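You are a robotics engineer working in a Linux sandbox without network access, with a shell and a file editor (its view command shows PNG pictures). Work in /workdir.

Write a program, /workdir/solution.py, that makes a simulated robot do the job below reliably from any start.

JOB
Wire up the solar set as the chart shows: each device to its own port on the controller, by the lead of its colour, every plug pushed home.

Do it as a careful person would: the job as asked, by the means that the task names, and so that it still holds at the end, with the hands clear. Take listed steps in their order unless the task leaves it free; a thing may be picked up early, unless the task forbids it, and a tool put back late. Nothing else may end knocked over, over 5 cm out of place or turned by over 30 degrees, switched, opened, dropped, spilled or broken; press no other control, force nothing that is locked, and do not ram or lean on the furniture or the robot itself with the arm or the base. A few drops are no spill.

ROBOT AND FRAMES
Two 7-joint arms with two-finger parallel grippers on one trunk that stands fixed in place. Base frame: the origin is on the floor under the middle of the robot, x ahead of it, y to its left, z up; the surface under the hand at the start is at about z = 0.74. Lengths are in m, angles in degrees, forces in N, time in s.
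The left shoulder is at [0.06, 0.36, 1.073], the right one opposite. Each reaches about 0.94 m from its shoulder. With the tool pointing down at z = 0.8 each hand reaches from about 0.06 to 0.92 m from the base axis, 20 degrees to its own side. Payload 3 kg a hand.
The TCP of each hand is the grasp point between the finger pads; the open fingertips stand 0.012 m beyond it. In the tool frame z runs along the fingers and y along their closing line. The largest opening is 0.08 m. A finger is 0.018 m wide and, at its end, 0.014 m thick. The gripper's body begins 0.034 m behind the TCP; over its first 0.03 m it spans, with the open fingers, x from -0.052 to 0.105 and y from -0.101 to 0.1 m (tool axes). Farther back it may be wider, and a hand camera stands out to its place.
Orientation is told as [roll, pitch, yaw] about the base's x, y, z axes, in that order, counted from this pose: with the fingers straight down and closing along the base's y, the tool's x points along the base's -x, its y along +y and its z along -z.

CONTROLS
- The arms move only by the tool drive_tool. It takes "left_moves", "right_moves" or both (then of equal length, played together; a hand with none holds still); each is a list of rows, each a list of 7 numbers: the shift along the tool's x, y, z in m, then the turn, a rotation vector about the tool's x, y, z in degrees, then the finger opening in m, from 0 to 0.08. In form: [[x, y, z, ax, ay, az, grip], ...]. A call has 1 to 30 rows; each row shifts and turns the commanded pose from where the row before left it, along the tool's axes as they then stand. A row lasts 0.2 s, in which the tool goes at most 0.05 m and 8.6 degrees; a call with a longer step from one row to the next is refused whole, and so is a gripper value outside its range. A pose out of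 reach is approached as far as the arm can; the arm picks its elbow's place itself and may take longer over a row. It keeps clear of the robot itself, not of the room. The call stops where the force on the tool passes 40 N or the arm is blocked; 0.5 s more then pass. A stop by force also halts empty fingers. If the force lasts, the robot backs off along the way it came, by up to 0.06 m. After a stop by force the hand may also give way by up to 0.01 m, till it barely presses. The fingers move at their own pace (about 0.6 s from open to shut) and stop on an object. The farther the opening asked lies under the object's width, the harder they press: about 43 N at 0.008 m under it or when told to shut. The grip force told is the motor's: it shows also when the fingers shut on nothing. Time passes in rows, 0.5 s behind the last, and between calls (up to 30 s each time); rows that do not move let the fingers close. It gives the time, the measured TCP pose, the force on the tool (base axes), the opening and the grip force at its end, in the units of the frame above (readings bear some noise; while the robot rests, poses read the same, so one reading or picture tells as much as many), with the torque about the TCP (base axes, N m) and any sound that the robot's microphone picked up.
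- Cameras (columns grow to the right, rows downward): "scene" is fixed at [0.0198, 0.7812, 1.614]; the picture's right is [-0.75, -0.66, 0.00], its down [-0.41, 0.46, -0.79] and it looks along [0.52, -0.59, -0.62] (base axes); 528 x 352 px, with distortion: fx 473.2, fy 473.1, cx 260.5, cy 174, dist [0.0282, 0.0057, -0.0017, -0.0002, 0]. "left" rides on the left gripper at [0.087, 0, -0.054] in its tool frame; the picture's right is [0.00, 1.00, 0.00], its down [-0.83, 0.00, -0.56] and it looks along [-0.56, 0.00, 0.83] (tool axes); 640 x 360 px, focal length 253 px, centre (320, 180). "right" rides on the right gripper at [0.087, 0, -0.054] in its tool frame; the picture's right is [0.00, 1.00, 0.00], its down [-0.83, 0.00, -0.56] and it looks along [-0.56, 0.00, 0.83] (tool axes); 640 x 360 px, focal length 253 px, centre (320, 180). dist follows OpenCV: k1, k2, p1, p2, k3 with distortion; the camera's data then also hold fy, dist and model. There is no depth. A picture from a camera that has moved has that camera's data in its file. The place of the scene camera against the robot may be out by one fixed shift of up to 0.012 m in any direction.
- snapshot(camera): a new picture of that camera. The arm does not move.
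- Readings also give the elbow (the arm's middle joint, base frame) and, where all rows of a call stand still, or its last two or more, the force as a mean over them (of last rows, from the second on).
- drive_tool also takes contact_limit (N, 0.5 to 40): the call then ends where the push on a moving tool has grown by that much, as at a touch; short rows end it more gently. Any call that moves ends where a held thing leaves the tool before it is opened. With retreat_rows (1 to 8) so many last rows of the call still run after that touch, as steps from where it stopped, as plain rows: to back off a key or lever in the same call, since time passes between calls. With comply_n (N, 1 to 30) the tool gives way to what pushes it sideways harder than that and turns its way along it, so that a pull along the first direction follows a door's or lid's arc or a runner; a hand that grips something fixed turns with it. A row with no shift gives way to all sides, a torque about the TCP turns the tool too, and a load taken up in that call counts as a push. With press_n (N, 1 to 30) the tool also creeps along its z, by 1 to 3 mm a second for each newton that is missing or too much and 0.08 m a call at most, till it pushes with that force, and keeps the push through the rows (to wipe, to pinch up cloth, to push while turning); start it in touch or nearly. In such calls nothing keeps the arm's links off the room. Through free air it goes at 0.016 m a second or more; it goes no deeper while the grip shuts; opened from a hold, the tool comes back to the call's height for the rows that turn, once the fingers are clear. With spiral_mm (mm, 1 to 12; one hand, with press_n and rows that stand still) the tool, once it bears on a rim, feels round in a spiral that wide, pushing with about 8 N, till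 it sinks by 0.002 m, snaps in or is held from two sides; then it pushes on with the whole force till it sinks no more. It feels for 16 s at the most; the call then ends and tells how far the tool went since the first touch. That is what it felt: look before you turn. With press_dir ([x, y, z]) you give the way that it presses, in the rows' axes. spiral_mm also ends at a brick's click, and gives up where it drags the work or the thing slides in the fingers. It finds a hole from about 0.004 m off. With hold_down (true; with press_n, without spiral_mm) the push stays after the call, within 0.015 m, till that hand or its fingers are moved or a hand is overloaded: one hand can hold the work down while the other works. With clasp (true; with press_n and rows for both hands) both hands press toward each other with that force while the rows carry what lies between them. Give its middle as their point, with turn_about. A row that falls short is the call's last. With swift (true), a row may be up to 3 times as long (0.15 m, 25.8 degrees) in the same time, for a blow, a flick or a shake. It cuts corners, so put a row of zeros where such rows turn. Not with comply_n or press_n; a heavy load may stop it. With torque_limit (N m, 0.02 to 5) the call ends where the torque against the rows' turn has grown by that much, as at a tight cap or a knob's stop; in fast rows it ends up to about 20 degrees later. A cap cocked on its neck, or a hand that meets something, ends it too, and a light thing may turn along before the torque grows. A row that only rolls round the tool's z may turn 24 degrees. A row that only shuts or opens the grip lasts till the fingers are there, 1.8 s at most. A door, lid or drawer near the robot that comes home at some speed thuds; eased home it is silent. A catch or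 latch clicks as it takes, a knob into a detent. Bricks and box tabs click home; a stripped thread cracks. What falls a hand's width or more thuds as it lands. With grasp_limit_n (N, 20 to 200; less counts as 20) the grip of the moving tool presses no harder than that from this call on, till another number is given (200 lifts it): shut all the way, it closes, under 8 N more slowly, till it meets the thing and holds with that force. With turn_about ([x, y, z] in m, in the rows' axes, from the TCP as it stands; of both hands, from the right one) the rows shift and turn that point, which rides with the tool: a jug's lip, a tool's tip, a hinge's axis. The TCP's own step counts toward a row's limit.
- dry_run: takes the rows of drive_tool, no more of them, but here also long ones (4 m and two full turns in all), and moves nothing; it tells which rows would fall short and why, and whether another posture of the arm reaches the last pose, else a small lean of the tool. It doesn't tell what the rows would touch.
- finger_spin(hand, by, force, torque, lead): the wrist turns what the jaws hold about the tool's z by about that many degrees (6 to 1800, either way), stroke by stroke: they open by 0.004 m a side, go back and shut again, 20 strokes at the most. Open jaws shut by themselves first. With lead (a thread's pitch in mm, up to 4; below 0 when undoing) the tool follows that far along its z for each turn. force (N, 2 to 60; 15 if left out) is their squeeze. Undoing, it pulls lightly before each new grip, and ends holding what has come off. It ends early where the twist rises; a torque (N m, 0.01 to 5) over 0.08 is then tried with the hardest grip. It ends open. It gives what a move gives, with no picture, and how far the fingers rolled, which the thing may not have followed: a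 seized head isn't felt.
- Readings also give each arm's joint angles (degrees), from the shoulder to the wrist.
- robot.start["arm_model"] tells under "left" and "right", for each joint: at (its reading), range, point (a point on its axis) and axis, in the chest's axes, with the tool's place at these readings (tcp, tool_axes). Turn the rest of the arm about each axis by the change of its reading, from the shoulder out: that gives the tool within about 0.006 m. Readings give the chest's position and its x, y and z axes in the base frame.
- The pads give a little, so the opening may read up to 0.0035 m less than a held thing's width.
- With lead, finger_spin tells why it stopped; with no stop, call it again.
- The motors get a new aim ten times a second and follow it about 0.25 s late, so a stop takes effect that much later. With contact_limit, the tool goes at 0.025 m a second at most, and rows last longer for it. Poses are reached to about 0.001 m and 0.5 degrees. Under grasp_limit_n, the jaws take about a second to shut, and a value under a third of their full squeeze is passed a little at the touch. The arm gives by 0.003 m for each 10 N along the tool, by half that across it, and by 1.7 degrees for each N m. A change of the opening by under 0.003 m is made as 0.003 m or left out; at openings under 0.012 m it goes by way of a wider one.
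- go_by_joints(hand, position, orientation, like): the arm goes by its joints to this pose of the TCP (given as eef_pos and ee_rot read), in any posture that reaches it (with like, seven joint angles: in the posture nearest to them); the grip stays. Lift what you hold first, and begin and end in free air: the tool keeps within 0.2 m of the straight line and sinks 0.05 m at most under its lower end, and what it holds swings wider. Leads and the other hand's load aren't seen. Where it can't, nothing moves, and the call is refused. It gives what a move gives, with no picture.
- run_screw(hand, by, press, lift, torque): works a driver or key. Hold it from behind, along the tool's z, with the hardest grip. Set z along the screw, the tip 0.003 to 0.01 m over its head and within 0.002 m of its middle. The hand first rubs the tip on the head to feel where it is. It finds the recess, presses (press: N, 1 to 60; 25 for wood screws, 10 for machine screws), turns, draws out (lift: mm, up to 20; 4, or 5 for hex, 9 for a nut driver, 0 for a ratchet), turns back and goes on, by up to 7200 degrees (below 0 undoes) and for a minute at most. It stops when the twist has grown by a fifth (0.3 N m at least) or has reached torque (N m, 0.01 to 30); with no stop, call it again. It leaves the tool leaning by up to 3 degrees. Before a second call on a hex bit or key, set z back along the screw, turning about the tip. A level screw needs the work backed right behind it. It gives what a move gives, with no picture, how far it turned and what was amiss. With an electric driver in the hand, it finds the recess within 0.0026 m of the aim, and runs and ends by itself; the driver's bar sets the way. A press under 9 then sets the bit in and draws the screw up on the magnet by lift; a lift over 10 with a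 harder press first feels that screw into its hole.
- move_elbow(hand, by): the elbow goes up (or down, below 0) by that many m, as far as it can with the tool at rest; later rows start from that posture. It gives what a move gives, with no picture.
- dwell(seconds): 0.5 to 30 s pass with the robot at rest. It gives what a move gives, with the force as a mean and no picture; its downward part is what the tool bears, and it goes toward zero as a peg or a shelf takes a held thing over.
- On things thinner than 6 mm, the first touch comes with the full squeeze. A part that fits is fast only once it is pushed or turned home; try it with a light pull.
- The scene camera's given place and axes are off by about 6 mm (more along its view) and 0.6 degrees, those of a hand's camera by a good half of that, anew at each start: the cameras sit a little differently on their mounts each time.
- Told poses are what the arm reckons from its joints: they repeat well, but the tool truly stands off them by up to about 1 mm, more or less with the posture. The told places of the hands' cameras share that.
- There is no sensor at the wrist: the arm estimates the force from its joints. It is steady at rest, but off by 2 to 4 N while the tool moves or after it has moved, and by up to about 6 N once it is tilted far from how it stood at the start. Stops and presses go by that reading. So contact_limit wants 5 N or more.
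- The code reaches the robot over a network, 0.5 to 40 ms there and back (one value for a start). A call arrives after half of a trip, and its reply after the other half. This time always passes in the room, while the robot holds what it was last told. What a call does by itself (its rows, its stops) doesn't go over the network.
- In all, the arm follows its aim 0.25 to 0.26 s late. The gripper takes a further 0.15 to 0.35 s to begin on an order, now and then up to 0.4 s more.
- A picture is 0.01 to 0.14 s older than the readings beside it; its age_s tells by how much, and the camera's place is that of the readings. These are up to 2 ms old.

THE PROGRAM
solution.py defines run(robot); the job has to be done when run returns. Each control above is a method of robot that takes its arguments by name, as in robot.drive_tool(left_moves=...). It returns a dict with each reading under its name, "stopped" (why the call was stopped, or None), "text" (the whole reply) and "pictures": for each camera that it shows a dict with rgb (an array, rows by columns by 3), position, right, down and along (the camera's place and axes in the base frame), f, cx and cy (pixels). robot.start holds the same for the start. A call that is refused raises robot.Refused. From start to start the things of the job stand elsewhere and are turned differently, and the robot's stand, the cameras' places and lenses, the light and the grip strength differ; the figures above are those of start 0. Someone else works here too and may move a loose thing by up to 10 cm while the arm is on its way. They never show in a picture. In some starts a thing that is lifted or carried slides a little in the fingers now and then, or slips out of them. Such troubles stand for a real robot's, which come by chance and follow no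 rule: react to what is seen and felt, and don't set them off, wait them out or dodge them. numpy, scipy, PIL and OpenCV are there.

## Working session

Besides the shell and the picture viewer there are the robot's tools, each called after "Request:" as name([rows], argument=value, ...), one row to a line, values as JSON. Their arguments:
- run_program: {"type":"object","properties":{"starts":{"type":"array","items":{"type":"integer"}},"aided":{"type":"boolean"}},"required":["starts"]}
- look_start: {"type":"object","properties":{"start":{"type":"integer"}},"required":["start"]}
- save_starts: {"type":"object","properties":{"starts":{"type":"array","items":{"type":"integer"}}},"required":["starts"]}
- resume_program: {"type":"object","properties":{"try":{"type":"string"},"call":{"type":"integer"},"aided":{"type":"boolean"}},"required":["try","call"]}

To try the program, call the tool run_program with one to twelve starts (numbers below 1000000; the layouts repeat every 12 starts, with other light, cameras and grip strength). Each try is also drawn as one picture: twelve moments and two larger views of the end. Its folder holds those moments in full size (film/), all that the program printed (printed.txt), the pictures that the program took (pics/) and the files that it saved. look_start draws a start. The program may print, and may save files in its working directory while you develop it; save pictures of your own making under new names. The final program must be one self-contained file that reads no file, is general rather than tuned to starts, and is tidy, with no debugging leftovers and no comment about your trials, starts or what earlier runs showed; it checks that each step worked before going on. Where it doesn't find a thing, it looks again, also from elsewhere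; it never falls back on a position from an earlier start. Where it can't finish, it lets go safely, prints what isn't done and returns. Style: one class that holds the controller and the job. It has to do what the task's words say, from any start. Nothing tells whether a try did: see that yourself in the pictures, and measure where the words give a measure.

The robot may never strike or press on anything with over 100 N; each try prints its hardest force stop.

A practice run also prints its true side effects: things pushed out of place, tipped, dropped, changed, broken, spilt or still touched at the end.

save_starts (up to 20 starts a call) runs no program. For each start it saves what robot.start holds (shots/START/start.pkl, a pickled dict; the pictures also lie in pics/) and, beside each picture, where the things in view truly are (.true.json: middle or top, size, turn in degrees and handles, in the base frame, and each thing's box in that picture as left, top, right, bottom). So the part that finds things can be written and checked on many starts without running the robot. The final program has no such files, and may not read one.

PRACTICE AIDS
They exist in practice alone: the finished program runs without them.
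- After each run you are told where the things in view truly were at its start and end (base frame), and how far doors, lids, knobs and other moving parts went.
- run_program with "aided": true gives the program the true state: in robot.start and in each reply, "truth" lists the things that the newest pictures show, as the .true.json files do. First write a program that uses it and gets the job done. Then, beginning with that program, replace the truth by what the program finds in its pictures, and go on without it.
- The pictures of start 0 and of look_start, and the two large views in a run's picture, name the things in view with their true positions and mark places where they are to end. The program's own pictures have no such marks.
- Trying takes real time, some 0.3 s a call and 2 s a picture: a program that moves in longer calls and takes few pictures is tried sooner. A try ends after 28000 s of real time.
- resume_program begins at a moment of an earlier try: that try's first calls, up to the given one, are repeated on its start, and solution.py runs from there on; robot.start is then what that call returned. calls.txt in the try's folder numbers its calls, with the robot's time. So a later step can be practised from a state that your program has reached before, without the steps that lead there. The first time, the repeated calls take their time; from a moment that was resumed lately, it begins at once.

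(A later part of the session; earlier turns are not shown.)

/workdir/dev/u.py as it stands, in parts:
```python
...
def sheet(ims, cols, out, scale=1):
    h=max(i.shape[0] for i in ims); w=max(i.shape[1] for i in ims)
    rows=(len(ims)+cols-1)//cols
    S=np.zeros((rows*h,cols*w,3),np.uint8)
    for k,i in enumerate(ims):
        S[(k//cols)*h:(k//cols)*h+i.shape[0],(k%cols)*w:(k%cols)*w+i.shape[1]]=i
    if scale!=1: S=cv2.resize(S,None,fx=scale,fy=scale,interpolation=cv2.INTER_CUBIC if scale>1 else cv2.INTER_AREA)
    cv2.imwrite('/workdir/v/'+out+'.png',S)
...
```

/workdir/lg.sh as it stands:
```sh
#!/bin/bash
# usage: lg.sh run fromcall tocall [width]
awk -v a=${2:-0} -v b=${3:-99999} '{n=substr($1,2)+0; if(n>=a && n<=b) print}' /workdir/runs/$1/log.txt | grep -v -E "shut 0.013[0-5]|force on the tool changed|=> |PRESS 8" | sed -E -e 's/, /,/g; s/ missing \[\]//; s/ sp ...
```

Request:
run_program(starts=[36,37,38,39,40,41,42,43,44,45,46,47], aided=false)

```text
start 36: the program ran to its end; ended at 1817 s after 781 calls; force stops 0; side effects: none; picture: runs/023_start36/film.png
truly, at the start (base frame, m): red lead middle [0.611, 0.204, 0.743]; red plug middle [0.546, 0.066, 0.747], turned 66.0 degrees; red plug middle [0.59, 0.066, 0.747], turned 57.0 degrees; yellow lead middle [0.609, -0.307, 0.743]; yellow plug middle [0.566, -0.17, 0.747], turned 115.0 degrees; yellow plug middle [0.607, -0.155, 0.747], turned 100.0 degrees; blue lead middle [0.758, 0.263, 0.743]; blue plug middle [0.709, 0.131, 0.747], turned 53.0 degrees; blue plug middle [0.749, 0.111, 0.747], turned 70.0 degrees; white lead middle [0.736, -0.378, 0.743]; white plug middle [0.645, -0.259, 0.747], turned 116.0 degrees; white plug middle [0.684, -0.238, 0.747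], turned 122.0 degrees; green lead middle [0.567, 0.284, 0.743]; green plug middle [0.553, 0.136, 0.747], turned 98.0 degrees; green plug middle [0.597, 0.138, 0.747], turned 120.0 degrees
truly, at the end (base frame, m): red lead middle [0.774, 0.093, 0.802]; red plug middle [0.675, 0.058, 0.792], turned -179.0 degrees; red plug middle [0.82, 0.15, 0.826], turned 160.0 degrees; yellow lead middle [0.722, 0.136, 0.808]; yellow plug middle [0.675, 0.014, 0.793], turned 0.0 degrees; yellow plug middle [0.82, 0.32, 0.788], turned 160.0 degrees; blue lead middle [0.754, -0.211, 0.82]; blue plug middle [0.675, -0.031, 0.793], turned 175.0 degrees; blue plug middle [0.819, -0.38, 0.783], turned 68.0 degrees; white lead middle [0.798, -0.083, 0.788]; white plug middle [0.675, -0.075, 0.793], turned -10.0 degrees; white plug middle [0.82, -0.029, 0.785], turned -30.0 degrees; green lead middle [0.796, -0.131, 0.816]; green plug middle [0.675, -0.118, 0.793], turned -171.0 degrees; green plug middle [0.82, -0.21, 0.798], turned -100.0 degrees; bilberry tartlet middle [0.595, 0.55, 0.752], turned -90.0 degrees
truly, parts that move: pie box inner wall turns from 90 (shut) to 0 (open) degrees: -0 at the start, -0 to -0 on the way, -0 at the end
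All five leads are plugged in.
w+ w+ T b+t b+ T b-t T b+c T b+ r+ r+t r+ g+ g+t g+ y+ y+t y+ 1817s real 3034s

start 37: the program ran to its end; ended at 1779 s after 780 calls; force stops 5, the hardest at 55 N; side effects: none; picture: runs/023_start37/film.png
truly, at the start (base frame, m): red lead middle [0.681, 0.286, 0.743]; red plug middle [0.623, 0.148, 0.747], turned 91.0 degrees; red plug middle [0.665, 0.137, 0.747], turned 76.0 degrees; yellow lead middle [0.584, -0.29, 0.744]; yellow plug middle [0.541, -0.148, 0.747], turned 99.0 degrees; yellow plug middle [0.585, -0.142, 0.747], turned 114.0 degrees; blue lead middle [0.747, 0.261, 0.743]; blue plug middle [0.717, 0.114, 0.747], turned 73.0 degrees; blue plug middle [0.761, 0.111, 0.747], turned 62.0 degrees; white lead middle [0.574, -0.392, 0.743]; white plug middle [0.556, -0.243, 0.747], turned 86.0 degrees; white plug middle [0.6, -0.244, 0.747], turned 93.0 degrees; green lead middle [0.559, 0.198, 0.743]; green plug middle [0.524, 0.053, 0.747], turned 83.0 degrees; green plug middle [0.568, 0.049, 0.747], turned 88.0 degrees; lingonberry tartlet middle [0.675, 0.43, 0.752], turned -43.0 degrees
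truly, at the end (base frame, m): red lead middle [0.78, 0.098, 0.828]; red plug middle [0.675, 0.008, 0.792], turned 176.0 degrees; red plug middle [0.82, 0.1, 0.826], turned -111.0 degrees; yellow lead middle [0.727, 0.079, 0.84]; yellow plug middle [0.675, -0.036, 0.792], turned -2.0 degrees; yellow plug middle [0.82, 0.27, 0.788], turned 138.0 degrees; blue lead middle [0.779, -0.254, 0.829]; blue plug middle [0.675, -0.081, 0.794], turned 149.0 degrees; blue plug middle [0.82, -0.43, 0.782], turned 69.0 degrees; white lead middle [0.771, -0.162, 0.818]; white plug middle [0.82, -0.08, 0.784], turned 64.0 degrees; white plug middle [0.675, -0.124, 0.792], turned -1.0 degrees; green lead middle [0.769, -0.232, 0.796]; green plug middle [0.675, -0.168, 0.792], turned 142.0 degrees; green plug middle [0.82, -0.26, 0.798], turned 20.0 degrees; bilberry tartlet middle [0.595, 0.5, 0.752], turned -90.0 degrees
All five leads are plugged in.
g+ g+t g+ b+ T b+t b+ r+ r+t r+ T y+ y+t y+ w+ T w+ T b+ 1779s real 3175s

start 38: the program ran to its end; ended at 1709 s after 720 calls; force stops 0; side effects: none; picture: runs/023_start38/film.png
truly, at the start (base frame, m): red lead middle [0.578, 0.065, 0.743]; red plug middle [0.486, -0.054, 0.747], turned -174.0 degrees; red plug middle [0.525, -0.075, 0.747], turned 62.0 degrees; yellow lead middle [0.545, -0.421, 0.743]; yellow plug middle [0.466, -0.294, 0.747], turned 114.0 degrees; yellow plug middle [0.506, -0.277, 0.747], turned 101.0 degrees; blue lead middle [0.648, 0.183, 0.744]; blue plug middle [0.637, 0.035, 0.747], turned -86.0 degrees; blue plug middle [0.681, 0.036, 0.747], turned 99.0 degrees; white lead middle [0.683, -0.488, 0.743]; white plug middle [0.598, -0.365, 0.747], turned 114.0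 degrees; white plug middle [0.637, -0.345, 0.747], turned 119.0 degrees; green lead middle [0.564, 0.185, 0.743]; green plug middle [0.516, 0.045, 0.747], turned -114.0 degrees; green plug middle [0.562, 0.034, 0.747], turned -96.0 degrees; lingonberry tartlet middle [0.625, 0.38, 0.752], turned -43.0 degrees
truly, at the end (base frame, m): red lead middle [0.724, 0.009, 0.813]; red plug middle [0.625, -0.042, 0.792], turned 165.0 degrees; red plug middle [0.77, 0.05, 0.826], turned 160.0 degrees; yellow lead middle [0.674, 0.03, 0.831]; yellow plug middle [0.625, -0.086, 0.792], turned -11.0 degrees; yellow plug middle [0.77, 0.22, 0.788], turned -131.0 degrees; blue lead middle [0.686, -0.289, 0.833]; blue plug middle [0.625, -0.13, 0.792], turned 170.0 degrees; blue plug middle [0.77, -0.48, 0.782], turned -159.0 degrees; white lead middle [0.749, -0.168, 0.789]; white plug middle [0.625, -0.174, 0.793], turned 29.0 degrees; white plug middle [0.77, -0.13, 0.784], turned -30.0 degrees; green lead middle [0.748, -0.246, 0.831]; green plug middle [0.625, -0.218, 0.792], turned -179.0 degrees; green plug middle [0.769, -0.311, 0.799], turned 41.0 degrees; bilberry tartlet middle [0.545, 0.45, 0.752], turned -90.0 degrees
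All five leads are plugged in.
w+ w+ g+ T g+t T g+ b+ T b+t b+ r+ T r+t r+ y+ y+t y+ 1708s real 2930s

start 39: the program ran to its end; ended at 1469 s after 633 calls; force stops 0; side effects: none; picture: runs/023_start39/film.png
truly, at the start (base frame, m): red lead middle [0.688, 0.279, 0.743]; red plug middle [0.623, 0.141, 0.747], turned 72.0 degrees; red plug middle [0.666, 0.135, 0.747], turned -107.0 degrees; yellow lead middle [0.547, -0.308, 0.743]; yellow plug middle [0.515, -0.162, 0.747], turned 95.0 degrees; yellow plug middle [0.559, -0.159, 0.747], turned 81.0 degrees; blue lead middle [0.738, 0.31, 0.744]; blue plug middle [0.71, 0.162, 0.747], turned -18.0 degrees; blue plug middle [0.753, 0.162, 0.747], turned 11.0 degrees; white lead middle [0.632, -0.344, 0.743]; white plug middle [0.653, -0.195, 0.747], turned 71.0 degrees; white plug middle [0.695, -0.208, 0.747], turned 77.0 degrees; green lead middle [0.539, 0.266, 0.743]; green plug middle [0.528, 0.117, 0.747], turned 92.0 degrees; green plug middle [0.572, 0.12, 0.747], turned 97.0 degrees; lingonberry tartlet middle [0.675, 0.48, 0.752], turned -43.0 degrees
truly, at the end (base frame, m): red lead middle [0.778, 0.156, 0.838]; red plug middle [0.819, 0.149, 0.827], turned 110.0 degrees; red plug middle [0.675, 0.058, 0.792], turned 176.0 degrees; yellow lead middle [0.722, 0.14, 0.802]; yellow plug middle [0.675, 0.014, 0.792], turned 0.0 degrees; yellow plug middle [0.82, 0.32, 0.788], turned 160.0 degrees; blue lead middle [0.75, -0.209, 0.81]; blue plug middle [0.675, -0.031, 0.792], turned 177.0 degrees; blue plug middle [0.82, -0.38, 0.782], turned 70.0 degrees; white lead middle [0.812, -0.084, 0.806]; white plug middle [0.82, -0.03, 0.784], turned 61.0 degrees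; white plug middle [0.675, -0.074, 0.792], turned -30.0 degrees; green lead middle [0.795, -0.143, 0.813]; green plug middle [0.675, -0.118, 0.792], turned -179.0 degrees; green plug middle [0.819, -0.211, 0.799], turned 21.0 degrees; bilberry tartlet middle [0.595, 0.55, 0.752], turned -90.0 degrees
All five leads are plugged in.
w+ T w+t w+ g+ g+t g+ b+ T b+t b+ r+ r+ y+ y+t y+ 1469s real 2688s

start 40: the program ran to its end; ended at 1928 s after 883 calls; force stops 2, the hardest at 40 N; side effects: none; picture: runs/023_start40/film.png
truly, at the start (base frame, m): red lead middle [0.538, 0.17, 0.743]; red plug middle [0.467, 0.046, 0.747], turned 72.0 degrees; red plug middle [0.507, 0.064, 0.747], turned -134.0 degrees; yellow lead middle [0.558, -0.223, 0.743]; yellow plug middle [0.493, -0.088, 0.747], turned 108.0 degrees; yellow plug middle [0.535, -0.075, 0.747], turned 95.0 degrees; blue lead middle [0.663, 0.296, 0.743]; blue plug middle [0.636, 0.149, 0.747], turned 75.0 degrees; blue plug middle [0.68, 0.147, 0.747], turned 64.0 degrees; white lead middle [0.684, -0.369, 0.743]; white plug middle [0.647, -0.229, 0.747], turned 115.0 degrees; white plug middle [0.689, -0.216, 0.747], turned 101.0 degrees; green lead middle [0.457, 0.295, 0.743]; green plug middle [0.459, 0.145, 0.747], turned 101.0 degrees; green plug middle [0.503, 0.153, 0.747], turned 138.0 degrees; lingonberry tartlet middle [0.625, 0.48, 0.752], turned -43.0 degrees
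truly, at the end (base frame, m): red lead middle [0.716, 0.098, 0.802]; red plug middle [0.625, 0.058, 0.792], turned 166.0 degrees; red plug middle [0.77, 0.15, 0.826], turned -68.0 degrees; yellow lead middle [0.671, 0.136, 0.809]; yellow plug middle [0.625, 0.014, 0.793], turned 0.0 degrees; yellow plug middle [0.77, 0.32, 0.788], turned 160.0 degrees; blue lead middle [0.668, -0.236, 0.806]; blue plug middle [0.625, -0.03, 0.792], turned 131.0 degrees; blue plug middle [0.77, -0.38, 0.782], turned -41.0 degrees; white lead middle [0.702, -0.142, 0.8]; white plug middle [0.625, -0.074, 0.792], turned -24.0 degrees; white plug middle [0.77, -0.03, 0.784], turned -56.0 degrees; green lead middle [0.671, -0.143, 0.804]; green plug middle [0.625, -0.118, 0.792], turned -143.0 degrees; bilberry tartlet middle [0.545, 0.55, 0.752], turned -90.0 degrees
All five leads are plugged in.
w+ w+ g+ g- T g-t T g-d T g+t T g+ b+ T b+c b+ r+ r+ T y+ T y+t y+ 1928s real 3075s

start 41: the program ran to its end; ended at 1263 s after 519 calls; force stops 1, the hardest at 40 N; side effects: none; picture: runs/023_start41/film.png
truly, at the start (base frame, m): red lead middle [0.604, 0.085, 0.743]; red plug middle [0.524, -0.043, 0.747], turned 82.0 degrees; red plug middle [0.568, -0.04, 0.747], turned 109.0 degrees; yellow lead middle [0.532, -0.38, 0.743]; yellow plug middle [0.533, -0.23, 0.747], turned 82.0 degrees; yellow plug middle [0.576, -0.237, 0.747], turned 68.0 degrees; blue lead middle [0.69, 0.249, 0.743]; blue plug middle [0.64, 0.108, 0.747], turned 86.0 degrees; blue plug middle [0.683, 0.099, 0.747], turned 55.0 degrees; white lead middle [0.696, -0.446, 0.743]; white plug middle [0.706, -0.296, 0.747], turned 76.0 degrees; white plug middle [0.749, -0.306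, 0.747], turned 81.0 degrees; green lead middle [0.58, 0.242, 0.743]; green plug middle [0.527, 0.103, 0.747], turned 75.0 degrees; green plug middle [0.569, 0.093, 0.747], turned 87.0 degrees; lingonberry tartlet middle [0.675, 0.38, 0.752], turned -43.0 degrees
truly, at the end (base frame, m): red lead middle [0.773, 0.029, 0.812]; red plug middle [0.675, -0.042, 0.792], turned 180.0 degrees; red plug middle [0.82, 0.05, 0.826], turned -70.0 degrees; yellow lead middle [0.722, 0.034, 0.829]; yellow plug middle [0.675, -0.086, 0.792], turned -2.0 degrees; yellow plug middle [0.82, 0.22, 0.788], turned 139.0 degrees; blue lead middle [0.774, -0.299, 0.818]; blue plug middle [0.675, -0.13, 0.792], turned -180.0 degrees; blue plug middle [0.82, -0.48, 0.782], turned -110.0 degrees; white lead middle [0.783, -0.244, 0.822]; white plug middle [0.675, -0.174, 0.792], turned -20.0 degrees; white plug middle [0.82, -0.13, 0.785], turned -61.0 degrees; green lead middle [0.787, -0.198, 0.817]; green plug middle [0.676, -0.218, 0.793], turned -175.0 degrees; green plug middle [0.82, -0.31, 0.798], turned -90.0 degrees
[ WARN:0@968.410] global loadsave.cpp:1063 imwrite_ Unsupported depth image for selected encoder is fallbacked to CV_8U.
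All five leads are plugged in.
w+ w+ g+ H g+ r+ r+ b+ b+t H H b+ y+ y+t y+ 1263s real 2394s

start 42: the program ran to its end; ended at 1253 s after 522 calls; force stops 0; side effects: none; picture: runs/023_start42/film.png
truly, at the start (base frame, m): red lead middle [0.428, 0.055, 0.737]; red plug middle [0.496, -0.078, 0.747], turned -107.0 degrees; red plug middle [0.532, -0.052, 0.747], turned -148.0 degrees; yellow lead middle [0.552, -0.359, 0.743]; yellow plug middle [0.472, -0.24, 0.747], turned 133.0 degrees; yellow plug middle [0.507, -0.213, 0.747], turned 118.0 degrees; blue lead middle [0.679, 0.234, 0.743]; blue plug middle [0.642, 0.089, 0.747], turned 71.0 degrees; blue plug middle [0.686, 0.084, 0.747], turned 60.0 degrees; white lead middle [0.632, -0.501, 0.743]; white plug middle [0.606, -0.353, 0.747], turned 91.0 degrees; white plug middle [0.65, -0.352, 0.747], turned 92.0 degrees; green lead middle [0.453, 0.18, 0.742]; green plug middle [0.506, 0.04, 0.747], turned -166.0 degrees; green plug middle [0.544, 0.062, 0.747], turned -164.0 degrees; lingonberry tartlet middle [0.625, 0.38, 0.752], turned -43.0 degrees
truly, at the end (base frame, m): red lead middle [0.725, 0.011, 0.814]; red plug middle [0.625, -0.042, 0.792], turned 176.0 degrees; red plug middle [0.771, 0.05, 0.827], turned 162.0 degrees; yellow lead middle [0.679, 0.045, 0.805]; yellow plug middle [0.625, -0.086, 0.793], turned 1.0 degrees; yellow plug middle [0.769, 0.22, 0.789], turned -20.0 degrees; blue lead middle [0.736, -0.293, 0.826]; blue plug middle [0.77, -0.48, 0.782], turned 141.0 degrees; blue plug middle [0.625, -0.131, 0.792], turned 175.0 degrees; white lead middle [0.756, -0.2, 0.815]; white plug middle [0.77, -0.13, 0.785], turned -61.0 degrees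; white plug middle [0.625, -0.174, 0.793], turned -39.0 degrees; green lead middle [0.752, -0.202, 0.818]; green plug middle [0.77, -0.31, 0.798], turned -163.0 degrees; green plug middle [0.625, -0.218, 0.793], turned -120.0 degrees; bilberry tartlet middle [0.545, 0.45, 0.752], turned -90.0 degrees
All five leads are plugged in.
w+ w+ g+ g+ b+ b+t b+ r+ r+t r+ y+ y+t y+ 1253s real 2428s

start 43: the program ran to its end; ended at 1419 s after 610 calls; force stops 0; side effects: none; picture: runs/023_start43/film.png
truly, at the start (base frame, m): red lead middle [0.646, 0.223, 0.743]; red plug middle [0.628, 0.075, 0.747], turned 16.0 degrees; red plug middle [0.671, 0.076, 0.747], turned 90.0 degrees; yellow lead middle [0.56, -0.427, 0.743]; yellow plug middle [0.568, -0.277, 0.747], turned 79.0 degrees; yellow plug middle [0.611, -0.286, 0.747], turned 43.0 degrees; blue lead middle [0.718, 0.299, 0.743]; blue plug middle [0.681, 0.151, 0.747], turned 89.0 degrees; blue plug middle [0.725, 0.154, 0.747], turned 100.0 degrees; white lead middle [0.63, -0.27, 0.743]; white plug middle [0.532, -0.153, 0.747], turned 123.0 degrees; white plug middle [0.575, -0.143, 0.747], turned 84.0 degrees; green lead middle [0.597, 0.233, 0.744]; green plug middle [0.521, 0.112, 0.747], turned -44.0 degrees; green plug middle [0.556, 0.083, 0.747], turned 24.0 degrees; lingonberry tartlet middle [0.675, 0.43, 0.752], turned -43.0 degrees
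truly, at the end (base frame, m): red lead middle [0.774, 0.101, 0.824]; red plug middle [0.82, 0.1, 0.826], turned 111.0 degrees; red plug middle [0.675, 0.008, 0.792], turned 171.0 degrees; yellow lead middle [0.777, 0.102, 0.828]; yellow plug middle [0.675, -0.036, 0.792], turned -1.0 degrees; yellow plug middle [0.819, 0.27, 0.789], turned -110.0 degrees; blue lead middle [0.801, -0.237, 0.823]; blue plug middle [0.82, -0.43, 0.783], turned 141.0 degrees; blue plug middle [0.675, -0.081, 0.792], turned 175.0 degrees; white lead middle [0.793, -0.105, 0.791]; white plug middle [0.675, -0.124, 0.792], turned -20.0 degrees; white plug middle [0.82, -0.08, 0.784], turned 61.0 degrees; green lead middle [0.792, -0.178, 0.814]; green plug middle [0.675, -0.168, 0.792], turned -175.0 degrees; green plug middle [0.82, -0.261, 0.799], turned -64.0 degrees; bilberry tartlet middle [0.595, 0.5, 0.752], turned -90.0 degrees
truly, parts that move: pie box inner wall turns from 90 (shut) to 0 (open) degrees: -0 at the start, -0 to -0 on the way, -0 at the end; pie box right front ear turns from 90 (shut) to 0 (open) degrees: -0 at the start, -0 to -0 on the way, -0 at the end; pie box front wall turns from 90 (shut) to 0 (open) degrees: -0 at the start, -0 to -0 on the way, -0 at the end
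All five leads are plugged in.
w+ T w+t w+ g+ g+ b+ T b+t b+ r+ r+ y+ y+t y+ 1419s real 2597s

start 44: the program ran to its end; ended at 1729 s after 755 calls; force stops 0; side effects: none; picture: runs/023_start44/film.png
truly, at the start (base frame, m): red lead middle [0.554, 0.069, 0.743]; red plug middle [0.51, -0.074, 0.747], turned 101.0 degrees; red plug middle [0.554, -0.08, 0.747], turned 100.0 degrees; yellow lead middle [0.61, -0.396, 0.743]; yellow plug middle [0.537, -0.265, 0.747], turned 111.0 degrees; yellow plug middle [0.578, -0.249, 0.747], turned 98.0 degrees; blue lead middle [0.67, 0.193, 0.744]; blue plug middle [0.683, 0.05, 0.747], turned 1.0 degrees; blue plug middle [0.732, 0.051, 0.747], turned 107.0 degrees; white lead middle [0.719, -0.519, 0.743]; white plug middle [0.665, -0.379, 0.747], turned 100.0 degrees; white plug middle [0.708, -0.369, 0.747], turned 106.0 degrees; green lead middle [0.603, 0.155, 0.744]; green plug middle [0.559, 0.01, 0.747], turned 103.0 degrees; green plug middle [0.657, 0.011, 0.747], turned 43.0 degrees; lingonberry tartlet middle [0.675, 0.33, 0.752], turned -43.0 degrees
truly, at the end (base frame, m): red lead middle [0.759, -0.126, 0.835]; red plug middle [0.675, -0.092, 0.793], turned 144.0 degrees; red plug middle [0.82, 0.0, 0.828], turned 139.0 degrees; yellow lead middle [0.724, -0.015, 0.815]; yellow plug middle [0.675, -0.136, 0.792], turned -12.0 degrees; yellow plug middle [0.82, 0.17, 0.788], turned -130.0 degrees; blue lead middle [0.803, -0.321, 0.806]; blue plug middle [0.675, -0.18, 0.792], turned 149.0 degrees; blue plug middle [0.82, -0.53, 0.782], turned -160.0 degrees; white lead middle [0.744, -0.273, 0.786]; white plug middle [0.675, -0.224, 0.793], turned -40.0 degrees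; white plug middle [0.82, -0.18, 0.784], turned 63.0 degrees; green lead middle [0.759, -0.27, 0.822]; green plug middle [0.675, -0.268, 0.792], turned -141.0 degrees; green plug middle [0.82, -0.36, 0.798], turned 20.0 degrees; pie box left front ear middle [0.548, 0.566, 0.741], turned to -0.0 degrees (shut 90.0, open 0.0)
truly, parts that move: pie box left front ear turns from 90 (shut) to 0 (open) degrees: -0 at the start, -0 to -0 on the way, -0 at the end; pie box inner wall turns from 90 (shut) to 0 (open) degrees: -0 at the start, -0 to -0 on the way, -0 at the end
[ WARN:0@257.489] global loadsave.cpp:1063 imwrite_ Unsupported depth image for selected encoder is fallbacked to CV_8U.
All five leads are plugged in.
H H w+ w+t w+ b+ T b+ r+ r+t r+ g+ T g-c T g+c T g+ H y+ y+t y+ 1728s real 3080s

start 45: the program ran to its end; ended at 1480 s after 633 calls; force stops 0; side effects: none; picture: runs/023_start45/film.png
truly, at the start (base frame, m): red lead middle [0.601, 0.247, 0.743]; red plug middle [0.559, 0.103, 0.747], turned 98.0 degrees; red plug middle [0.602, 0.097, 0.747], turned 82.0 degrees; yellow lead middle [0.613, -0.42, 0.743]; yellow plug middle [0.522, -0.301, 0.747], turned 120.0 degrees; yellow plug middle [0.56, -0.28, 0.747], turned 106.0 degrees; blue lead middle [0.709, 0.251, 0.743]; blue plug middle [0.655, 0.118, 0.747], turned 63.0 degrees; blue plug middle [0.695, 0.099, 0.747], turned 69.0 degrees; white lead middle [0.703, -0.442, 0.743]; white plug middle [0.651, -0.301, 0.747], turned 100.0 degrees; white plug middle [0.694, -0.292, 0.747], turned 105.0 degrees; green lead middle [0.471, 0.124, 0.743]; green plug middle [0.47, -0.026, 0.747], turned 96.0 degrees; green plug middle [0.513, -0.019, 0.747],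 turned 101.0 degrees; lingonberry tartlet middle [0.625, 0.43, 0.752], turned -43.0 degrees
truly, at the end (base frame, m): red lead middle [0.733, 0.114, 0.829]; red plug middle [0.625, 0.008, 0.792], turned 168.0 degrees; red plug middle [0.77, 0.1, 0.826], turned -69.0 degrees; yellow lead middle [0.67, 0.086, 0.811]; yellow plug middle [0.625, -0.036, 0.792], turned -1.0 degrees; yellow plug middle [0.77, 0.27, 0.788], turned 52.0 degrees; blue lead middle [0.702, -0.259, 0.802]; blue plug middle [0.625, -0.08, 0.792], turned 137.0 degrees; blue plug middle [0.77, -0.43, 0.782], turned 139.0 degrees; white lead middle [0.723, -0.144, 0.787]; white plug middle [0.625, -0.124, 0.792], turned -20.0 degrees; white plug middle [0.77, -0.08, 0.784], turned 60.0 degrees; green lead middle [0.656, -0.187, 0.803]; green plug middle [0.625, -0.168, 0.792], turned -177.0 degrees; green plug middle [0.77, -0.26, 0.798], turned 45.0 degrees; bilberry tartlet middle [0.545, 0.5, 0.752], turned -90.0 degrees
All five leads are plugged in.
w+ w+ g+ g+t g+ T b+d b+ T b+t b+ r+ r+ y+ y+t y+ 1480s real 2715s

start 46: the program ran to its end; ended at 2729 s after 1297 calls; force stops 6, the hardest at 60 N; side effects: none; picture: runs/023_start46/film.png
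truly, at the start (base frame, m): red lead middle [0.607, 0.189, 0.744]; red plug middle [0.636, 0.051, 0.748], turned -69.0 degrees; red plug middle [0.676, 0.048, 0.747], turned 112.0 degrees; yellow lead middle [0.546, -0.481, 0.743]; yellow plug middle [0.569, -0.333, 0.747], turned 73.0 degrees; yellow plug middle [0.611, -0.346, 0.747], turned 41.0 degrees; blue lead middle [0.731, 0.189, 0.743]; blue plug middle [0.712, 0.04, 0.747], turned 78.0 degrees; blue plug middle [0.755, 0.04, 0.747], turned 66.0 degrees; white lead middle [0.638, -0.348, 0.743]; white plug middle [0.551, -0.224, 0.747], turned 120.0 degrees; white plug middle [0.594, -0.217, 0.747], turned 83.0 degrees; green lead middle [0.624, 0.155, 0.744]; green plug middle [0.541, 0.021, 0.747], turned -5.0 degrees; green plug middle [0.59, 0.018, 0.747], turned -9.0 degrees; lingonberry tartlet middle [0.675, 0.38, 0.752], turned -43.0 degrees
truly, at the end (base frame, m): red lead middle [0.739, -0.021, 0.825]; red plug middle [0.674, -0.042, 0.793], turned 91.0 degrees; red plug middle [0.82, 0.05, 0.828], turned -160.0 degrees; yellow lead middle [0.719, 0.042, 0.804]; yellow plug middle [0.675, -0.086, 0.793], turned -2.0 degrees; yellow plug middle [0.819, 0.221, 0.79], turned 139.0 degrees; blue lead middle [0.752, -0.307, 0.807]; blue plug middle [0.675, -0.13, 0.792], turned 172.0 degrees; blue plug middle [0.819, -0.48, 0.783], turned 45.0 degrees; white lead middle [0.787, -0.171, 0.786]; white plug middle [0.675, -0.174, 0.792], turned -22.0 degrees; white plug middle [0.82, -0.13, 0.784], turned 60.0 degrees; green lead middle [0.736, -0.288, 0.79]; green plug middle [0.675, -0.219, 0.793], turned -104.0 degrees; green plug middle [0.82, -0.31, 0.798], turned 46.0 degrees
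All five leads are plugged in.
w+ T w+t w+ g+ g+t g+ T b+c b+ T b+c T b-d T b-c T b- T b+d T b+ T r+c r+ r+ T r? T r+c r+ y+ T y+t y+ 2729s real 4316s

start 47: the program ran to its end; ended at 1712 s after 759 calls; force stops 0; side effects: none; picture: runs/023_start47/film.png
truly, at the start (base frame, m): red lead middle [0.581, 0.282, 0.743]; red plug middle [0.626, 0.139, 0.747], turned 132.0 degrees; red plug middle [0.666, 0.158, 0.747], turned 116.0 degrees; yellow lead middle [0.469, -0.266, 0.735]; yellow plug middle [0.533, -0.132, 0.747], turned -64.0 degrees; yellow plug middle [0.57, -0.156, 0.747], turned -40.0 degrees; blue lead middle [0.733, 0.279, 0.743]; blue plug middle [0.71, 0.131, 0.747], turned 77.0 degrees; blue plug middle [0.754, 0.131, 0.747], turned 65.0 degrees; white lead middle [0.647, -0.364, 0.743]; white plug middle [0.647, -0.214, 0.747], turned 79.0 degrees; white plug middle [0.691, -0.221, 0.747], turned 84.0 degrees; green lead middle [0.48, 0.19, 0.74]; green plug middle [0.514, 0.044, 0.747], turned -135.0 degrees; green plug middle [0.555, 0.061, 0.747], turned -162.0 degrees; lingonberry tartlet middle [0.675, 0.48, 0.752], turned -43.0 degrees
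truly, at the end (base frame, m): red lead middle [0.787, 0.16, 0.828]; red plug middle [0.675, 0.058, 0.792], turned 126.0 degrees; red plug middle [0.82, 0.15, 0.826], turned -69.0 degrees; yellow lead middle [0.722, 0.141, 0.802]; yellow plug middle [0.675, 0.014, 0.793], turned -6.0 degrees; yellow plug middle [0.82, 0.32, 0.788], turned 160.0 degrees; blue lead middle [0.726, -0.206, 0.791]; blue plug middle [0.675, -0.031, 0.793], turned 162.0 degrees; blue plug middle [0.819, -0.381, 0.784], turned 112.0 degrees; white lead middle [0.805, -0.07, 0.793]; white plug middle [0.82, -0.03, 0.784], turned 149.0 degrees; white plug middle [0.675, -0.074, 0.792], turned -10.0 degrees; green lead middle [0.711, -0.13, 0.807]; green plug middle [0.675, -0.118, 0.792], turned -134.0 degrees; green plug middle [0.82, -0.21, 0.798], turned 15.0 degrees; bilberry tartlet middle [0.595, 0.55, 0.752], turned -90.0 degrees
All five leads are plugged in.
w+ w+t w+ g+ g+t g+ T b+ T b+c b+ r+ T r+ T y+ T y+t y+ 1712s real 2773s
```

```bash
cd /workdir && for s in 37 44 46 47; do echo "== $s"; grep -E "CONNECT|SPIRAL|PRESS|insert|heard|RESEAT|after|UNSEATED|40 N|passed|HOOKED" runs/023_start$s/log.txt | grep -v "PRESS 8" | sed -E -e 's/, /,/g; s/ it sank and bears again.*//; s/went \[[^]]*\]+.?\]? //; s/ style.*yaw/ yaw/; s/    */ /; s/^\[([0-9]+) [0-9]+s\]/\1/' | cut -c1-150 | awk -v s=$s '(s==37 && /blue|pop|UNSE|RESE/) || 1' > /tmp/l$s.txt; wc -l /tmp/l$s.txt; done; cat /tmp/l37.txt
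```

```text
== 37
42 /tmp/l37.txt
== 44
40 /tmp/l44.txt
== 46
46 /tmp/l46.txt
== 47
30 /tmp/l47.txt
64 CONNECT ('green','port') left [-151,132,7] yaw 86->-35
86 SPIRAL 17.3s depth 4.7  F [-7.3,3.5,11.6] rot [1.3,0.4,-4.4] 
87 PRESS 28 rock 0.0 2.1s depth 9.8 : snap F [-9.8,4.3,27.4] rot [-0.3,-0.5,0.1] 
88 insert True depth 9.7 off [-0.2,-1.2,-8.0] 38s F [-7.1,0.8,8.1]
132 CONNECT ('green','device') right [47,-355,7] yaw 107->20
154 SPIRAL 3.8s depth 9.7 : snap F [-2.2,3.7,3.1] rot [0.1,-1.7,0.1] 
154 insert True depth 9.7 off [-1.8,-0.8,-5.5] 19s F [-2.2,3.7,3.1]
169 CONNECT ('blue','port') left [41,194,7] yaw 102->-35
192 SPIRAL 3.7s depth 9.6 : snap F [-1.2,-2.0,2.9] rot [-0.2,-1.7,-0.2] 
192 insert True depth 9.6 off [-0.2,-1.2,-6.1] 19s F [-1.2,-2.0,2.9]
277 CONNECT ('blue','device') right [-127,251,7] yaw -71->-40
300 SPIRAL 3.6s depth 9.7 : snap F [-1.2,2.1,3.5] rot [0.1,-1.0,-1.2] 
300 insert True depth 9.7 off [-0.0,-1.9,-11.4] 21s F [-1.2,2.1,3.5]
315 CONNECT ('red','port') left [-53,227,7] yaw 76->-5
337 SPIRAL 3.3s depth 9.8 : snap F [-2.9,-2.6,1.8] rot [0.6,-1.1,-0.2] 
337 insert True depth 9.8 off [-1.2,-0.9,-8.9] 19s F [-2.9,-2.6,1.8]
380 CONNECT ('red','device') left [-85,345,7] yaw -63->-20
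402 SPIRAL 6.3s depth 9.5 : snap F [-3.0,-2.1,4.7] rot [-0.5,-2.7,-1.1] 
402 insert True depth 9.5 off [-0.9,-0.4,-9.2] 23s F [-3.0,-2.1,4.7]
459 CONNECT ('yellow','port') right [-134,-69,7] yaw -96->0
480 SPIRAL 3.9s depth 10.0 : snap F [1.2,2.6,-0.1] rot [-0.1,-2.2,-0.9] 
480 insert True depth 10.0 off [-1.2,-0.5,-9.1] 20s F [1.2,2.6,-0.1]
523 CONNECT ('yellow','device') left [-71,292,7] yaw -46->-40
545 SPIRAL 4.0s depth 9.7 : snap F [-1.1,-3.6,3.7] rot [0.1,-2.1,-1.0] 
545 insert True depth 9.7 off [0.1,-0.5,-8.8] 20s F [-1.1,-3.6,3.7]
560 CONNECT ('white','port') right [-75,-163,7] yaw -91->0
582 SPIRAL 4.0s depth 9.7 : snap F [-2.2,2.3,0.6] rot [-0.1,-1.7,-0.6] 
582 insert True depth 9.7 off [-1.4,-1.4,-11.5] 21s F [-2.2,2.3,0.6]
639 CONNECT ('white','device') right [-131,-146,7] yaw -2->65
660 SPIRAL 4.4s depth 10.0 : snap F [-1.5,2.0,2.0] rot [-0.2,-2.0,0.6] 
660 insert True depth 10.0 off [-2.0,-0.0,-9.5] 20s F [-1.5,2.0,2.0]
666 go_by_joints {'hand': 'right'} STOP stopped (right hand): the force on the tool passed its limit at 52 N (the readings are from after the stop); t
667 drive_tool {'contact_limit': 14} STOP stopped in row 4 (right hand): the force on the tool passed its limit at 43 N (the readings are from after t
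689 go_by_joints {'hand': 'right'} STOP stopped (right hand): the force on the tool passed its limit at 55 N (the readings are from after the stop); t
690 drive_tool {} STOP stopped in row 3 (right hand): the force on the tool passed its limit at 52 N (the readings are from after the []
691 go_by_joints {'hand': 'right'} STOP stopped (right hand): the force on the tool passed its limit at 54 N (the readings are from after the stop); t
692 go_by_joints {'hand': 'left'} STOP None ['heard: pop']
697 drive_tool {} STOP None ['heard: thud']
700 UNSEATED {('blue','device')}
742 CONNECT ('blue','device') right [-119,-197,7] yaw -55->-20
763 SPIRAL 4.3s depth 9.9 : snap F [-0.5,2.7,3.4] rot [0.7,-1.3,-1.0] 
763 insert True depth 9.9 off [-1.3,-1.9,-11.3] 21s F [-0.5,2.7,3.4]
```

```bash
cd /workdir && ./lg.sh 023_start37 655 745 200; ls runs/023_start37/x*; sed -n 660,700p runs/023_start37/calls.txt | tr '\n' ';'
```

```text
658 touches [0.7,0.5] 15s
660 SPIRAL 4.4s depth 10.0 : snap F [-1.5,2.0,2.0] 
660 insert True depth 10.0 off [-2.0,-0.0,-9.5] 20s F [-1.5,2.0,2.0]
666 go_by_joints {'hand': 'right'} STOP stopped (right hand): the force on the tool passed its limit at 52 N (the readings are from after the stop); t []
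666 swing failed right [ 0.5743 -0.1387  0.9913] 0 -8
667 {'cl': 14} STOP stopped in row 4 (right hand): the force on the tool passed its limit at 43 N (the readings are from after the []
667 move failed right off [6.1,-8.7,-46.7] 2 4 goal [24,-30,235] 51 F [5.1,-0.2,-10.6]
670 move failed right off [12.1,29.4,3.4] 0 2 goal [-2,-78,173] 54 F [6.4,2.6,-8.3]
673 move failed right off [1.1,2.8,-51.6] 1 3 goal [11,-48,235] 54 F [4.5,2.6,-9.0]
676 move failed right off [46.0,14.8,7.5] 2 2 goal [-50,-62,168] 55 F [5.6,4.2,-8.4]
679 move failed right off [2.7,4.2,-49.0] 2 3 goal [-4,-47,235] 57 F [5.7,3.7,-9.1]
683 move failed right off [2.1,4.9,-35.2] 2 3 goal [35,-131,235] 58 F [1.0,1.8,-6.3]
686 move failed right off [13.2,30.5,4.9] 0 2 goal [10,-168,185] 59 F [2.4,5.4,-6.5]
689 go_by_joints {'hand': 'right'} STOP stopped (right hand): the force on the tool passed its limit at 55 N (the readings are from after the stop); t []
689 swing failed right [ 0.38 -0.48  1.14] 0 0
690 {} STOP stopped in row 3 (right hand): the force on the tool passed its limit at 52 N (the readings are from after the []
690 move failed right off [302.0,261.8,-192.9] 60 51 goal [-296,-401,400] 0 F [12.4,8.3,-15.1]
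691 go_by_joints {'hand': 'right'} STOP stopped (right hand): the force on the tool passed its limit at 54 N (the readings are from after the stop); t []
691 swing failed right [ 0.5743 -0.1387  0.9913] 0 -8
692 go_by_joints {'hand': 'left'} STOP None ['heard: pop']
697 {} STOP None ['heard: thud']
700 UNSEATED {('blue','device')}
700 SURVEY  missing ['blue']
742 TOUR b[-119,-197,7]@125
742 CONNECT ('blue','device') right [-119,-197,7] style (-45,0,0.007,0.003) 0.03 gcost 0.2 cost 2.3 yaw -55->-20
runs/023_start37/x0669_snag.jpg
runs/023_start37/x0672_snag.jpg
runs/023_start37/x0675_snag.jpg
runs/023_start37/x0678_snag.jpg
runs/023_start37/x0681_snag.jpg
runs/023_start37/x0685_snag.jpg
runs/023_start37/x0688_snag.jpg
660 1572.4 s drive_tool;661 1574.1 s drive_tool;662 1576.4 s drive_tool;663 1583.6 s drive_tool;664 1584.7 s dwell;665 1584.7 s snapshot;666 1586.7 s go_by_joints;667 1588.0 s drive_tool;668 1588.0 s snapshot;669 1588.1 s snapshot;670 1590.1 s drive_tool;671 1590.1 s snapshot;672 1590.1 s snapshot;673 1591.6 s drive_tool;674 1591.6 s snapshot;675 1591.7 s snapshot;676 1593.4 s drive_tool;677 1593.4 s snapshot;678 1593.4 s snapshot;679 1595.0 s drive_tool;680 1595.0 s snapshot;681 1595.0 s snapshot;682 1599.5 s drive_tool;683 1601.6 s drive_tool;684 1601.6 s snapshot;685 1601.7 s snapshot;686 1603.6 s drive_tool;687 1603.6 s snapshot;688 1603.7 s snapshot;689 1604.9 s go_by_joints;690 1605.8 s drive_tool;691 1607.3 s go_by_joints;692 1610.5 s go_by_joints;693 1613.6 s drive_tool;694 1614.6 s dwell;695 1614.6 s snapshot;696 1614.7 s snapshot;697 1616.8 s drive_tool;698 1617.8 s dwell;699 1617.8 s snapshot;700 1617.8 s snapshot;
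```

```bash
cd /workdir && ./lg.sh 023_start46 300 1300 150 | grep -v -E "touches|held True"
```

```text
309 SURVEY r[-25,164,7]@-75 r[0,178,7]@-78 y[-106,-204,7]@73 y[-66,-218,7]@75 b[80,170,7]@-88 b[36,169,7]@-88
351 TOUR r[-25,164,7]@-76 r[0,177,7]@-78 y[-66,-218,7]@74 y[-106,-205,7]@73 b[80,170,7]@-89 b[36,169,7]@-88
351 TRANSFER blue left [36,169,7] style cable 0.104 at [34,272,13] to [45,220,7] @-88 gcost 4.1 cost 12.1
358 shut 0.0025 34.4
376 SURVEY r[-25,164,7]@-76 r[0,178,7]@-78 y[-66,-218,7]@74 y[-106,-204,7]@73 b[42,220,7]@-87 b[77,200,7]@-88
376 CONNECT ('blue','port') left [42,220,7] style (-45,0,0.01,0.003) 0.03 gcost 2.1 cost 4.4 yaw 93->-5
398 SPIRAL 10.9s depth 10.2 : snap F [0.3,3.0,6.5] 
398 insert True depth 10.2 off [0.2,-0.8,-9.1] 26s F [0.3,3.0,6.5]
413 SURVEY r[-25,164,7]@-76 r[0,178,7]@-78 y[-106,-204,7]@73 y[-66,-218,7]@74 b[139,112,7]@-15
455 TOUR r[-25,164,7]@-76 r[0,178,7]@-78 y[-66,-218,7]@74 y[-106,-204,7]@73 b[139,111,7]@-16
455 TRANSFER blue right [139,111,7] style cable 0.065 at [77,127,15] to [-5,-280,7] @-91 gcost 6.9 cost 16.8
461 shut 0.003 33.9
479 SURVEY r[-25,164,7]@-76 r[0,178,7]@-78 y[-106,-204,7]@74 y[-66,-218,7]@75 b[40,-206,15]@-86
521 TOUR r[-25,164,7]@-76 r[0,178,7]@-78 y[-66,-218,7]@74 y[-106,-205,7]@73 b[37,-202,20]@48/-0.8
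521 DRAG blue right [37,-202,20] from [37,-208,39] -30 to [37,-278,39] cost 11.9
525 shut 0.0 24.7
544 SURVEY r[-25,164,7]@-75 r[0,178,7]@-78 y[-66,-218,7]@75 y[-106,-204,7]@73 b[35,-212,22]@-112
586 TOUR r[-25,164,7]@-76 r[0,177,7]@-78 y[-66,-218,7]@74 y[-106,-205,7]@73 b[36,-213,19]@66/-0.7
586 TRANSFER blue right [36,-213,19] style cable 0.054 at [19,-228,57] to [-5,-355,7] @-91 gcost 3.9 cost 12.4
592 shut 0.0037 34.1
593 move failed right off [10.0,49.8,-2.0] -351 0 goal [-4,-305,110] 89 F [1.1,7.9,-1.6]
613 SURVEY r[-25,164,7]@-76 r[0,178,7]@-78 y[-66,-218,7]@75 y[-106,-204,7]@73 b[30,-214,16]@70
655 TOUR r[-25,164,7]@-76 r[0,178,7]@-78 y[-66,-218,7]@74 y[-106,-204,7]@73 b[28,-212,19]@63/-0.5
655 CONNECT ('blue','device') right [28,-212,19] style (-45,0,0.007,0.003) 0.03 gcost 10.5 cost 12.5 yaw -117->-40
663 shut 0.0025 34.1
663 take failed fill 1.00 [2.9,-1.3,0.2]
678 SURVEY r[-25,164,7]@-76 r[0,178,7]@-78 y[-66,-217,7]@74 y[-106,-204,7]@73 b[52,-221,13]@32
720 TOUR r[-25,164,7]@-76 r[0,178,7]@-78 y[-66,-218,7]@74 y[-106,-205,7]@73 b[52,-221,11]@34/-0.3
720 DRAG blue right [52,-221,11] from [52,-227,30] 0 to [52,-297,30] cost 13.6
724 shut 0.0 26.8
728 move failed right off [-0.2,0.1,-12.0] 0 0 goal [52,-297,26] 0 F [0.2,1.5,0.0]
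744 SURVEY r[-25,164,7]@-76 r[0,178,7]@-78 y[-66,-218,7]@75 y[-106,-204,7]@73 b[59,-241,7]@21
786 TOUR r[-25,164,7]@-76 r[0,178,7]@-78 y[-66,-218,7]@74 y[-106,-204,7]@73 b[59,-241,7]@22
786 CONNECT ('blue','device') right [59,-241,7] style (-45,15,0.007,0.003) 0.036 gcost 10.7 cost 13.8 yaw -143->-40
807 SPIRAL 17.3s depth 6.0  F [-5.6,1.6,8.2] 
808 PRESS 28 rock 0.0 2.2s depth 10.5 : snap F [-7.6,-1.0,27.3] 
809 insert True depth 10.4 off [-2.0,-1.0,-3.0] 36s F [-1.7,0.1,7.2]
824 SURVEY r[-25,164,7]@-76 r[0,178,7]@-78 y[-66,-217,7]@75 y[-106,-204,7]@73
866 TOUR r[-25,164,7]@-76 r[0,178,7]@-78 y[-66,-218,7]@75 y[-106,-204,7]@73
866 TRANSFER red left [0,178,7] style cable 0.051 at [-11,227,13] to [45,220,7] @-78 gcost 3.7 cost 10.9
873 shut 0.0025 34.0
891 SURVEY r[-26,170,7]@-83 r[45,220,7]@-80 y[-66,-218,7]@75 y[-106,-204,7]@73
891 CONNECT ('red','port') left [-26,170,7] style (-40,0,0.007,0.003) 0.03 gcost 0.8 cost 3.1 yaw 97->0
913 SPIRAL 3.8s depth 9.9 : snap F [-0.4,1.5,5.4] 
913 insert True depth 9.9 off [-0.7,-0.6,-8.7] 20s F [-0.4,1.5,5.4]
928 SURVEY r[91,195,7]@-16 y[-66,-217,7]@74 y[-106,-204,7]@73
928 CONNECT ('red','device') left [91,195,7] style (-45,-15,0.01,0.003) 0.036 gcost 4.6 cost 8.0 yaw 149->20
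950 SPIRAL 4.2s depth 9.9 : snap F [2.2,0.9,7.1] 
950 insert True depth 9.9 off [-0.7,-0.8,-6.9] 19s F [2.2,0.9,7.1]
956 go_by_joints {'hand': 'left'} STOP stopped (left hand): the force on the tool passed its limit at 48 N (the readings are from after the stop); th 
956 swing failed left [ 0.574  -0.0693  0.9909] 0 -8
957 move failed left off [1.2,2.3,-51.3] 0 1 goal [-22,104,235] 10 F [11.4,0.0,-9.1]
960 move failed left off [38.6,10.9,4.8] -1 0 goal [-70,98,169] 10 F [12.4,0.2,-5.0]
963 move failed left off [3.1,3.3,-58.6] 0 0 goal [-31,109,235] 9 F [7.9,-2.4,-4.4]
966 move failed left off [49.1,-23.6,8.2] -1 0 goal [-84,144,161] 9 F [9.3,-0.6,-1.6]
969 move failed left off [3.0,2.5,-61.7] 0 0 goal [-35,120,235] 8 F [9.6,0.2,-2.2]
972 move failed left off [33.2,68.5,9.0] -2 -1 goal [-69,36,158] 8 F [10.3,1.8,-3.9]
975 move failed left off [2.3,3.2,-63.8] 0 0 goal [-36,105,235] 7 F [11.7,0.1,-5.6]
978 move failed left off [42.7,9.5,7.4] -1 0 goal [-84,102,156] 6 F [13.1,-0.5,-2.9]
981 go_by_joints {'hand': 'left'} STOP stopped (left hand): the force on the tool passed its limit at 45 N (the readings are from after the stop); th 
981 swing failed left [0.38 0.48 1.14] 0 0
982 {} STOP stopped in row 2 (left hand): the force on the tool passed its limit at 47 N (the readings are from after the  []
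982 move failed left off [265.1,-433.3,-230.0] 9 6 goal [-295,609,400] 0 F [14.5,-8.0,-11.2]
983 go_by_joints {'hand': 'left'} STOP stopped (left hand): the force on the tool passed its limit at 60 N (the readings are from after the stop); th 
983 swing failed left [ 0.574  -0.0693  0.9909] 0 -8
985 {} STOP stopped in row 2 (left hand): the force on the tool passed its limit at 47 N (the readings are from after the  []
985 move failed left off [62.7,80.6,-80.3] 5 9 goal [-101,60,251] 0 F [14.3,-1.9,-14.1]
985 move failed right off [-0.3,0.5,-0.0] 0 0 goal [18,-290,242] 0 F [-1.7,1.3,-0.4]
989 {} STOP stopped in row 3 (left hand): the force on the tool passed its limit at 47 N (the readings are from after the  ['heard: pop']
989 move failed left off [-37.3,-110.0,-57.0] 5 20 goal [11,292,242] 0 F [0.2,0.9,4.1]
989 move failed right off [95.6,-180.6,-3.6] 0 -12 goal [-101,-60,251] 0 F [-0.4,2.3,0.9]
992 UNSEATED {('red','port')}
992 SURVEY y[-106,-203,7]@73 y[-66,-217,7]@75 missing ['red']
1014 go_by_joints {'hand': 'left'} STOP None ['heard: thud']
1034 TOUR y[-66,-218,7]@75 y[-106,-204,7]@73 missing ['red']
1044 SURVEY y[-66,-218,7]@74 y[-106,-204,7]@73 missing ['red']
1086 TOUR r[192,437,7]@45 y[-106,-205,7]@73 y[-66,-218,7]@74
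1086 TRANSFER red left [192,437,7] style cable 0.133 at [77,381,13] to [-80,345,7] @144 gcost 4.6 cost 13.7
1093 shut 0.0025 33.7
1111 SURVEY r[-59,366,7]@133 y[-66,-218,7]@75 y[-106,-204,7]@74
1111 CONNECT ('red','port') left [-59,366,7] style (-40,0,0.007,0.003) 0.03 gcost 1.6 cost 3.3 yaw -47->0
1133 SPIRAL 6.9s depth 3.6  F [0.5,1.2,7.0] 
1134 PRESS 28 rock 0.0 2.1s depth 3.9 F [-3.3,5.1,28.8] 
1135 PRESS 28 rock 4.0 2.1s depth 4.6 F [-3.7,6.4,28.1] 
1136 PRESS 28 rock 4.0 2.1s depth 8.1 : snap F [-4.6,5.3,28.0] 
1137 insert True depth 8.1 off [2.4,-0.6,-8.5] 32s F [0.2,0.9,6.6]
1152 SURVEY y[-66,-217,7]@74 y[-106,-203,7]@73
1152 CONNECT ('yellow','port') right [-106,-203,7] style (-45,0,0.01,0.003) 0.03 gcost 2.7 cost 6.3 yaw -107->0
1174 SPIRAL 5.5s depth 9.6 : snap F [4.6,-0.5,-1.9] 
1174 insert True depth 9.6 off [-1.5,-0.7,-10.7] 22s F [4.6,-0.5,-1.9]
1189 SURVEY y[-37,-165,7]@146
1231 TOUR y[-37,-165,7]@145
1231 TRANSFER yellow right [-37,-165,7] style (-20,-15,0.004,0.003) to [-80,295,7] @108 gcost 2.9 cost 11.7
1258 SURVEY y[-76,293,7]@124
1258 CONNECT ('yellow','device') left [-76,293,7] style (-45,15,0.007,0.003) 0.036 gcost 1.3 cost 3.0 yaw -41->-40
1280 SPIRAL 7.8s depth 8.3 : snap F [-0.3,1.5,4.7] 
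1280 insert True depth 8.3 off [0.9,0.4,-6.3] 23s F [-0.3,1.5,4.7]
1295 SURVEY 
```

```bash
cd /workdir/dev && ls ../runs/023_start37/pics | tail -60 | head -5; ls ../runs/023_start46/x*; python3 - <<'E'
import cv2,glob
from u import sheet
a=sorted(glob.glob('/workdir/runs/023_start37/x*snag.jpg'));b=sorted(glob.glob('/workdir/runs/023_start46/x09*snag.jpg'))
sheet([cv2.resize(cv2.imread(f),None,fx=0.8,fy=0.8) for f in [a[0],b[0],a[3],b[3],a[6],b[6]]],2,'a')
E
```

```text
731_scene.json
731_scene.png
733_right.json
733_right.png
734_scene.json
../runs/023_start46/x0595_snag.jpg
../runs/023_start46/x0959_snag.jpg
../runs/023_start46/x0962_snag.jpg
../runs/023_start46/x0965_snag.jpg
../runs/023_start46/x0968_snag.jpg
../runs/023_start46/x0971_snag.jpg
../runs/023_start46/x0974_snag.jpg
../runs/023_start46/x0977_snag.jpg
../runs/023_start46/x0980_snag.jpg
```

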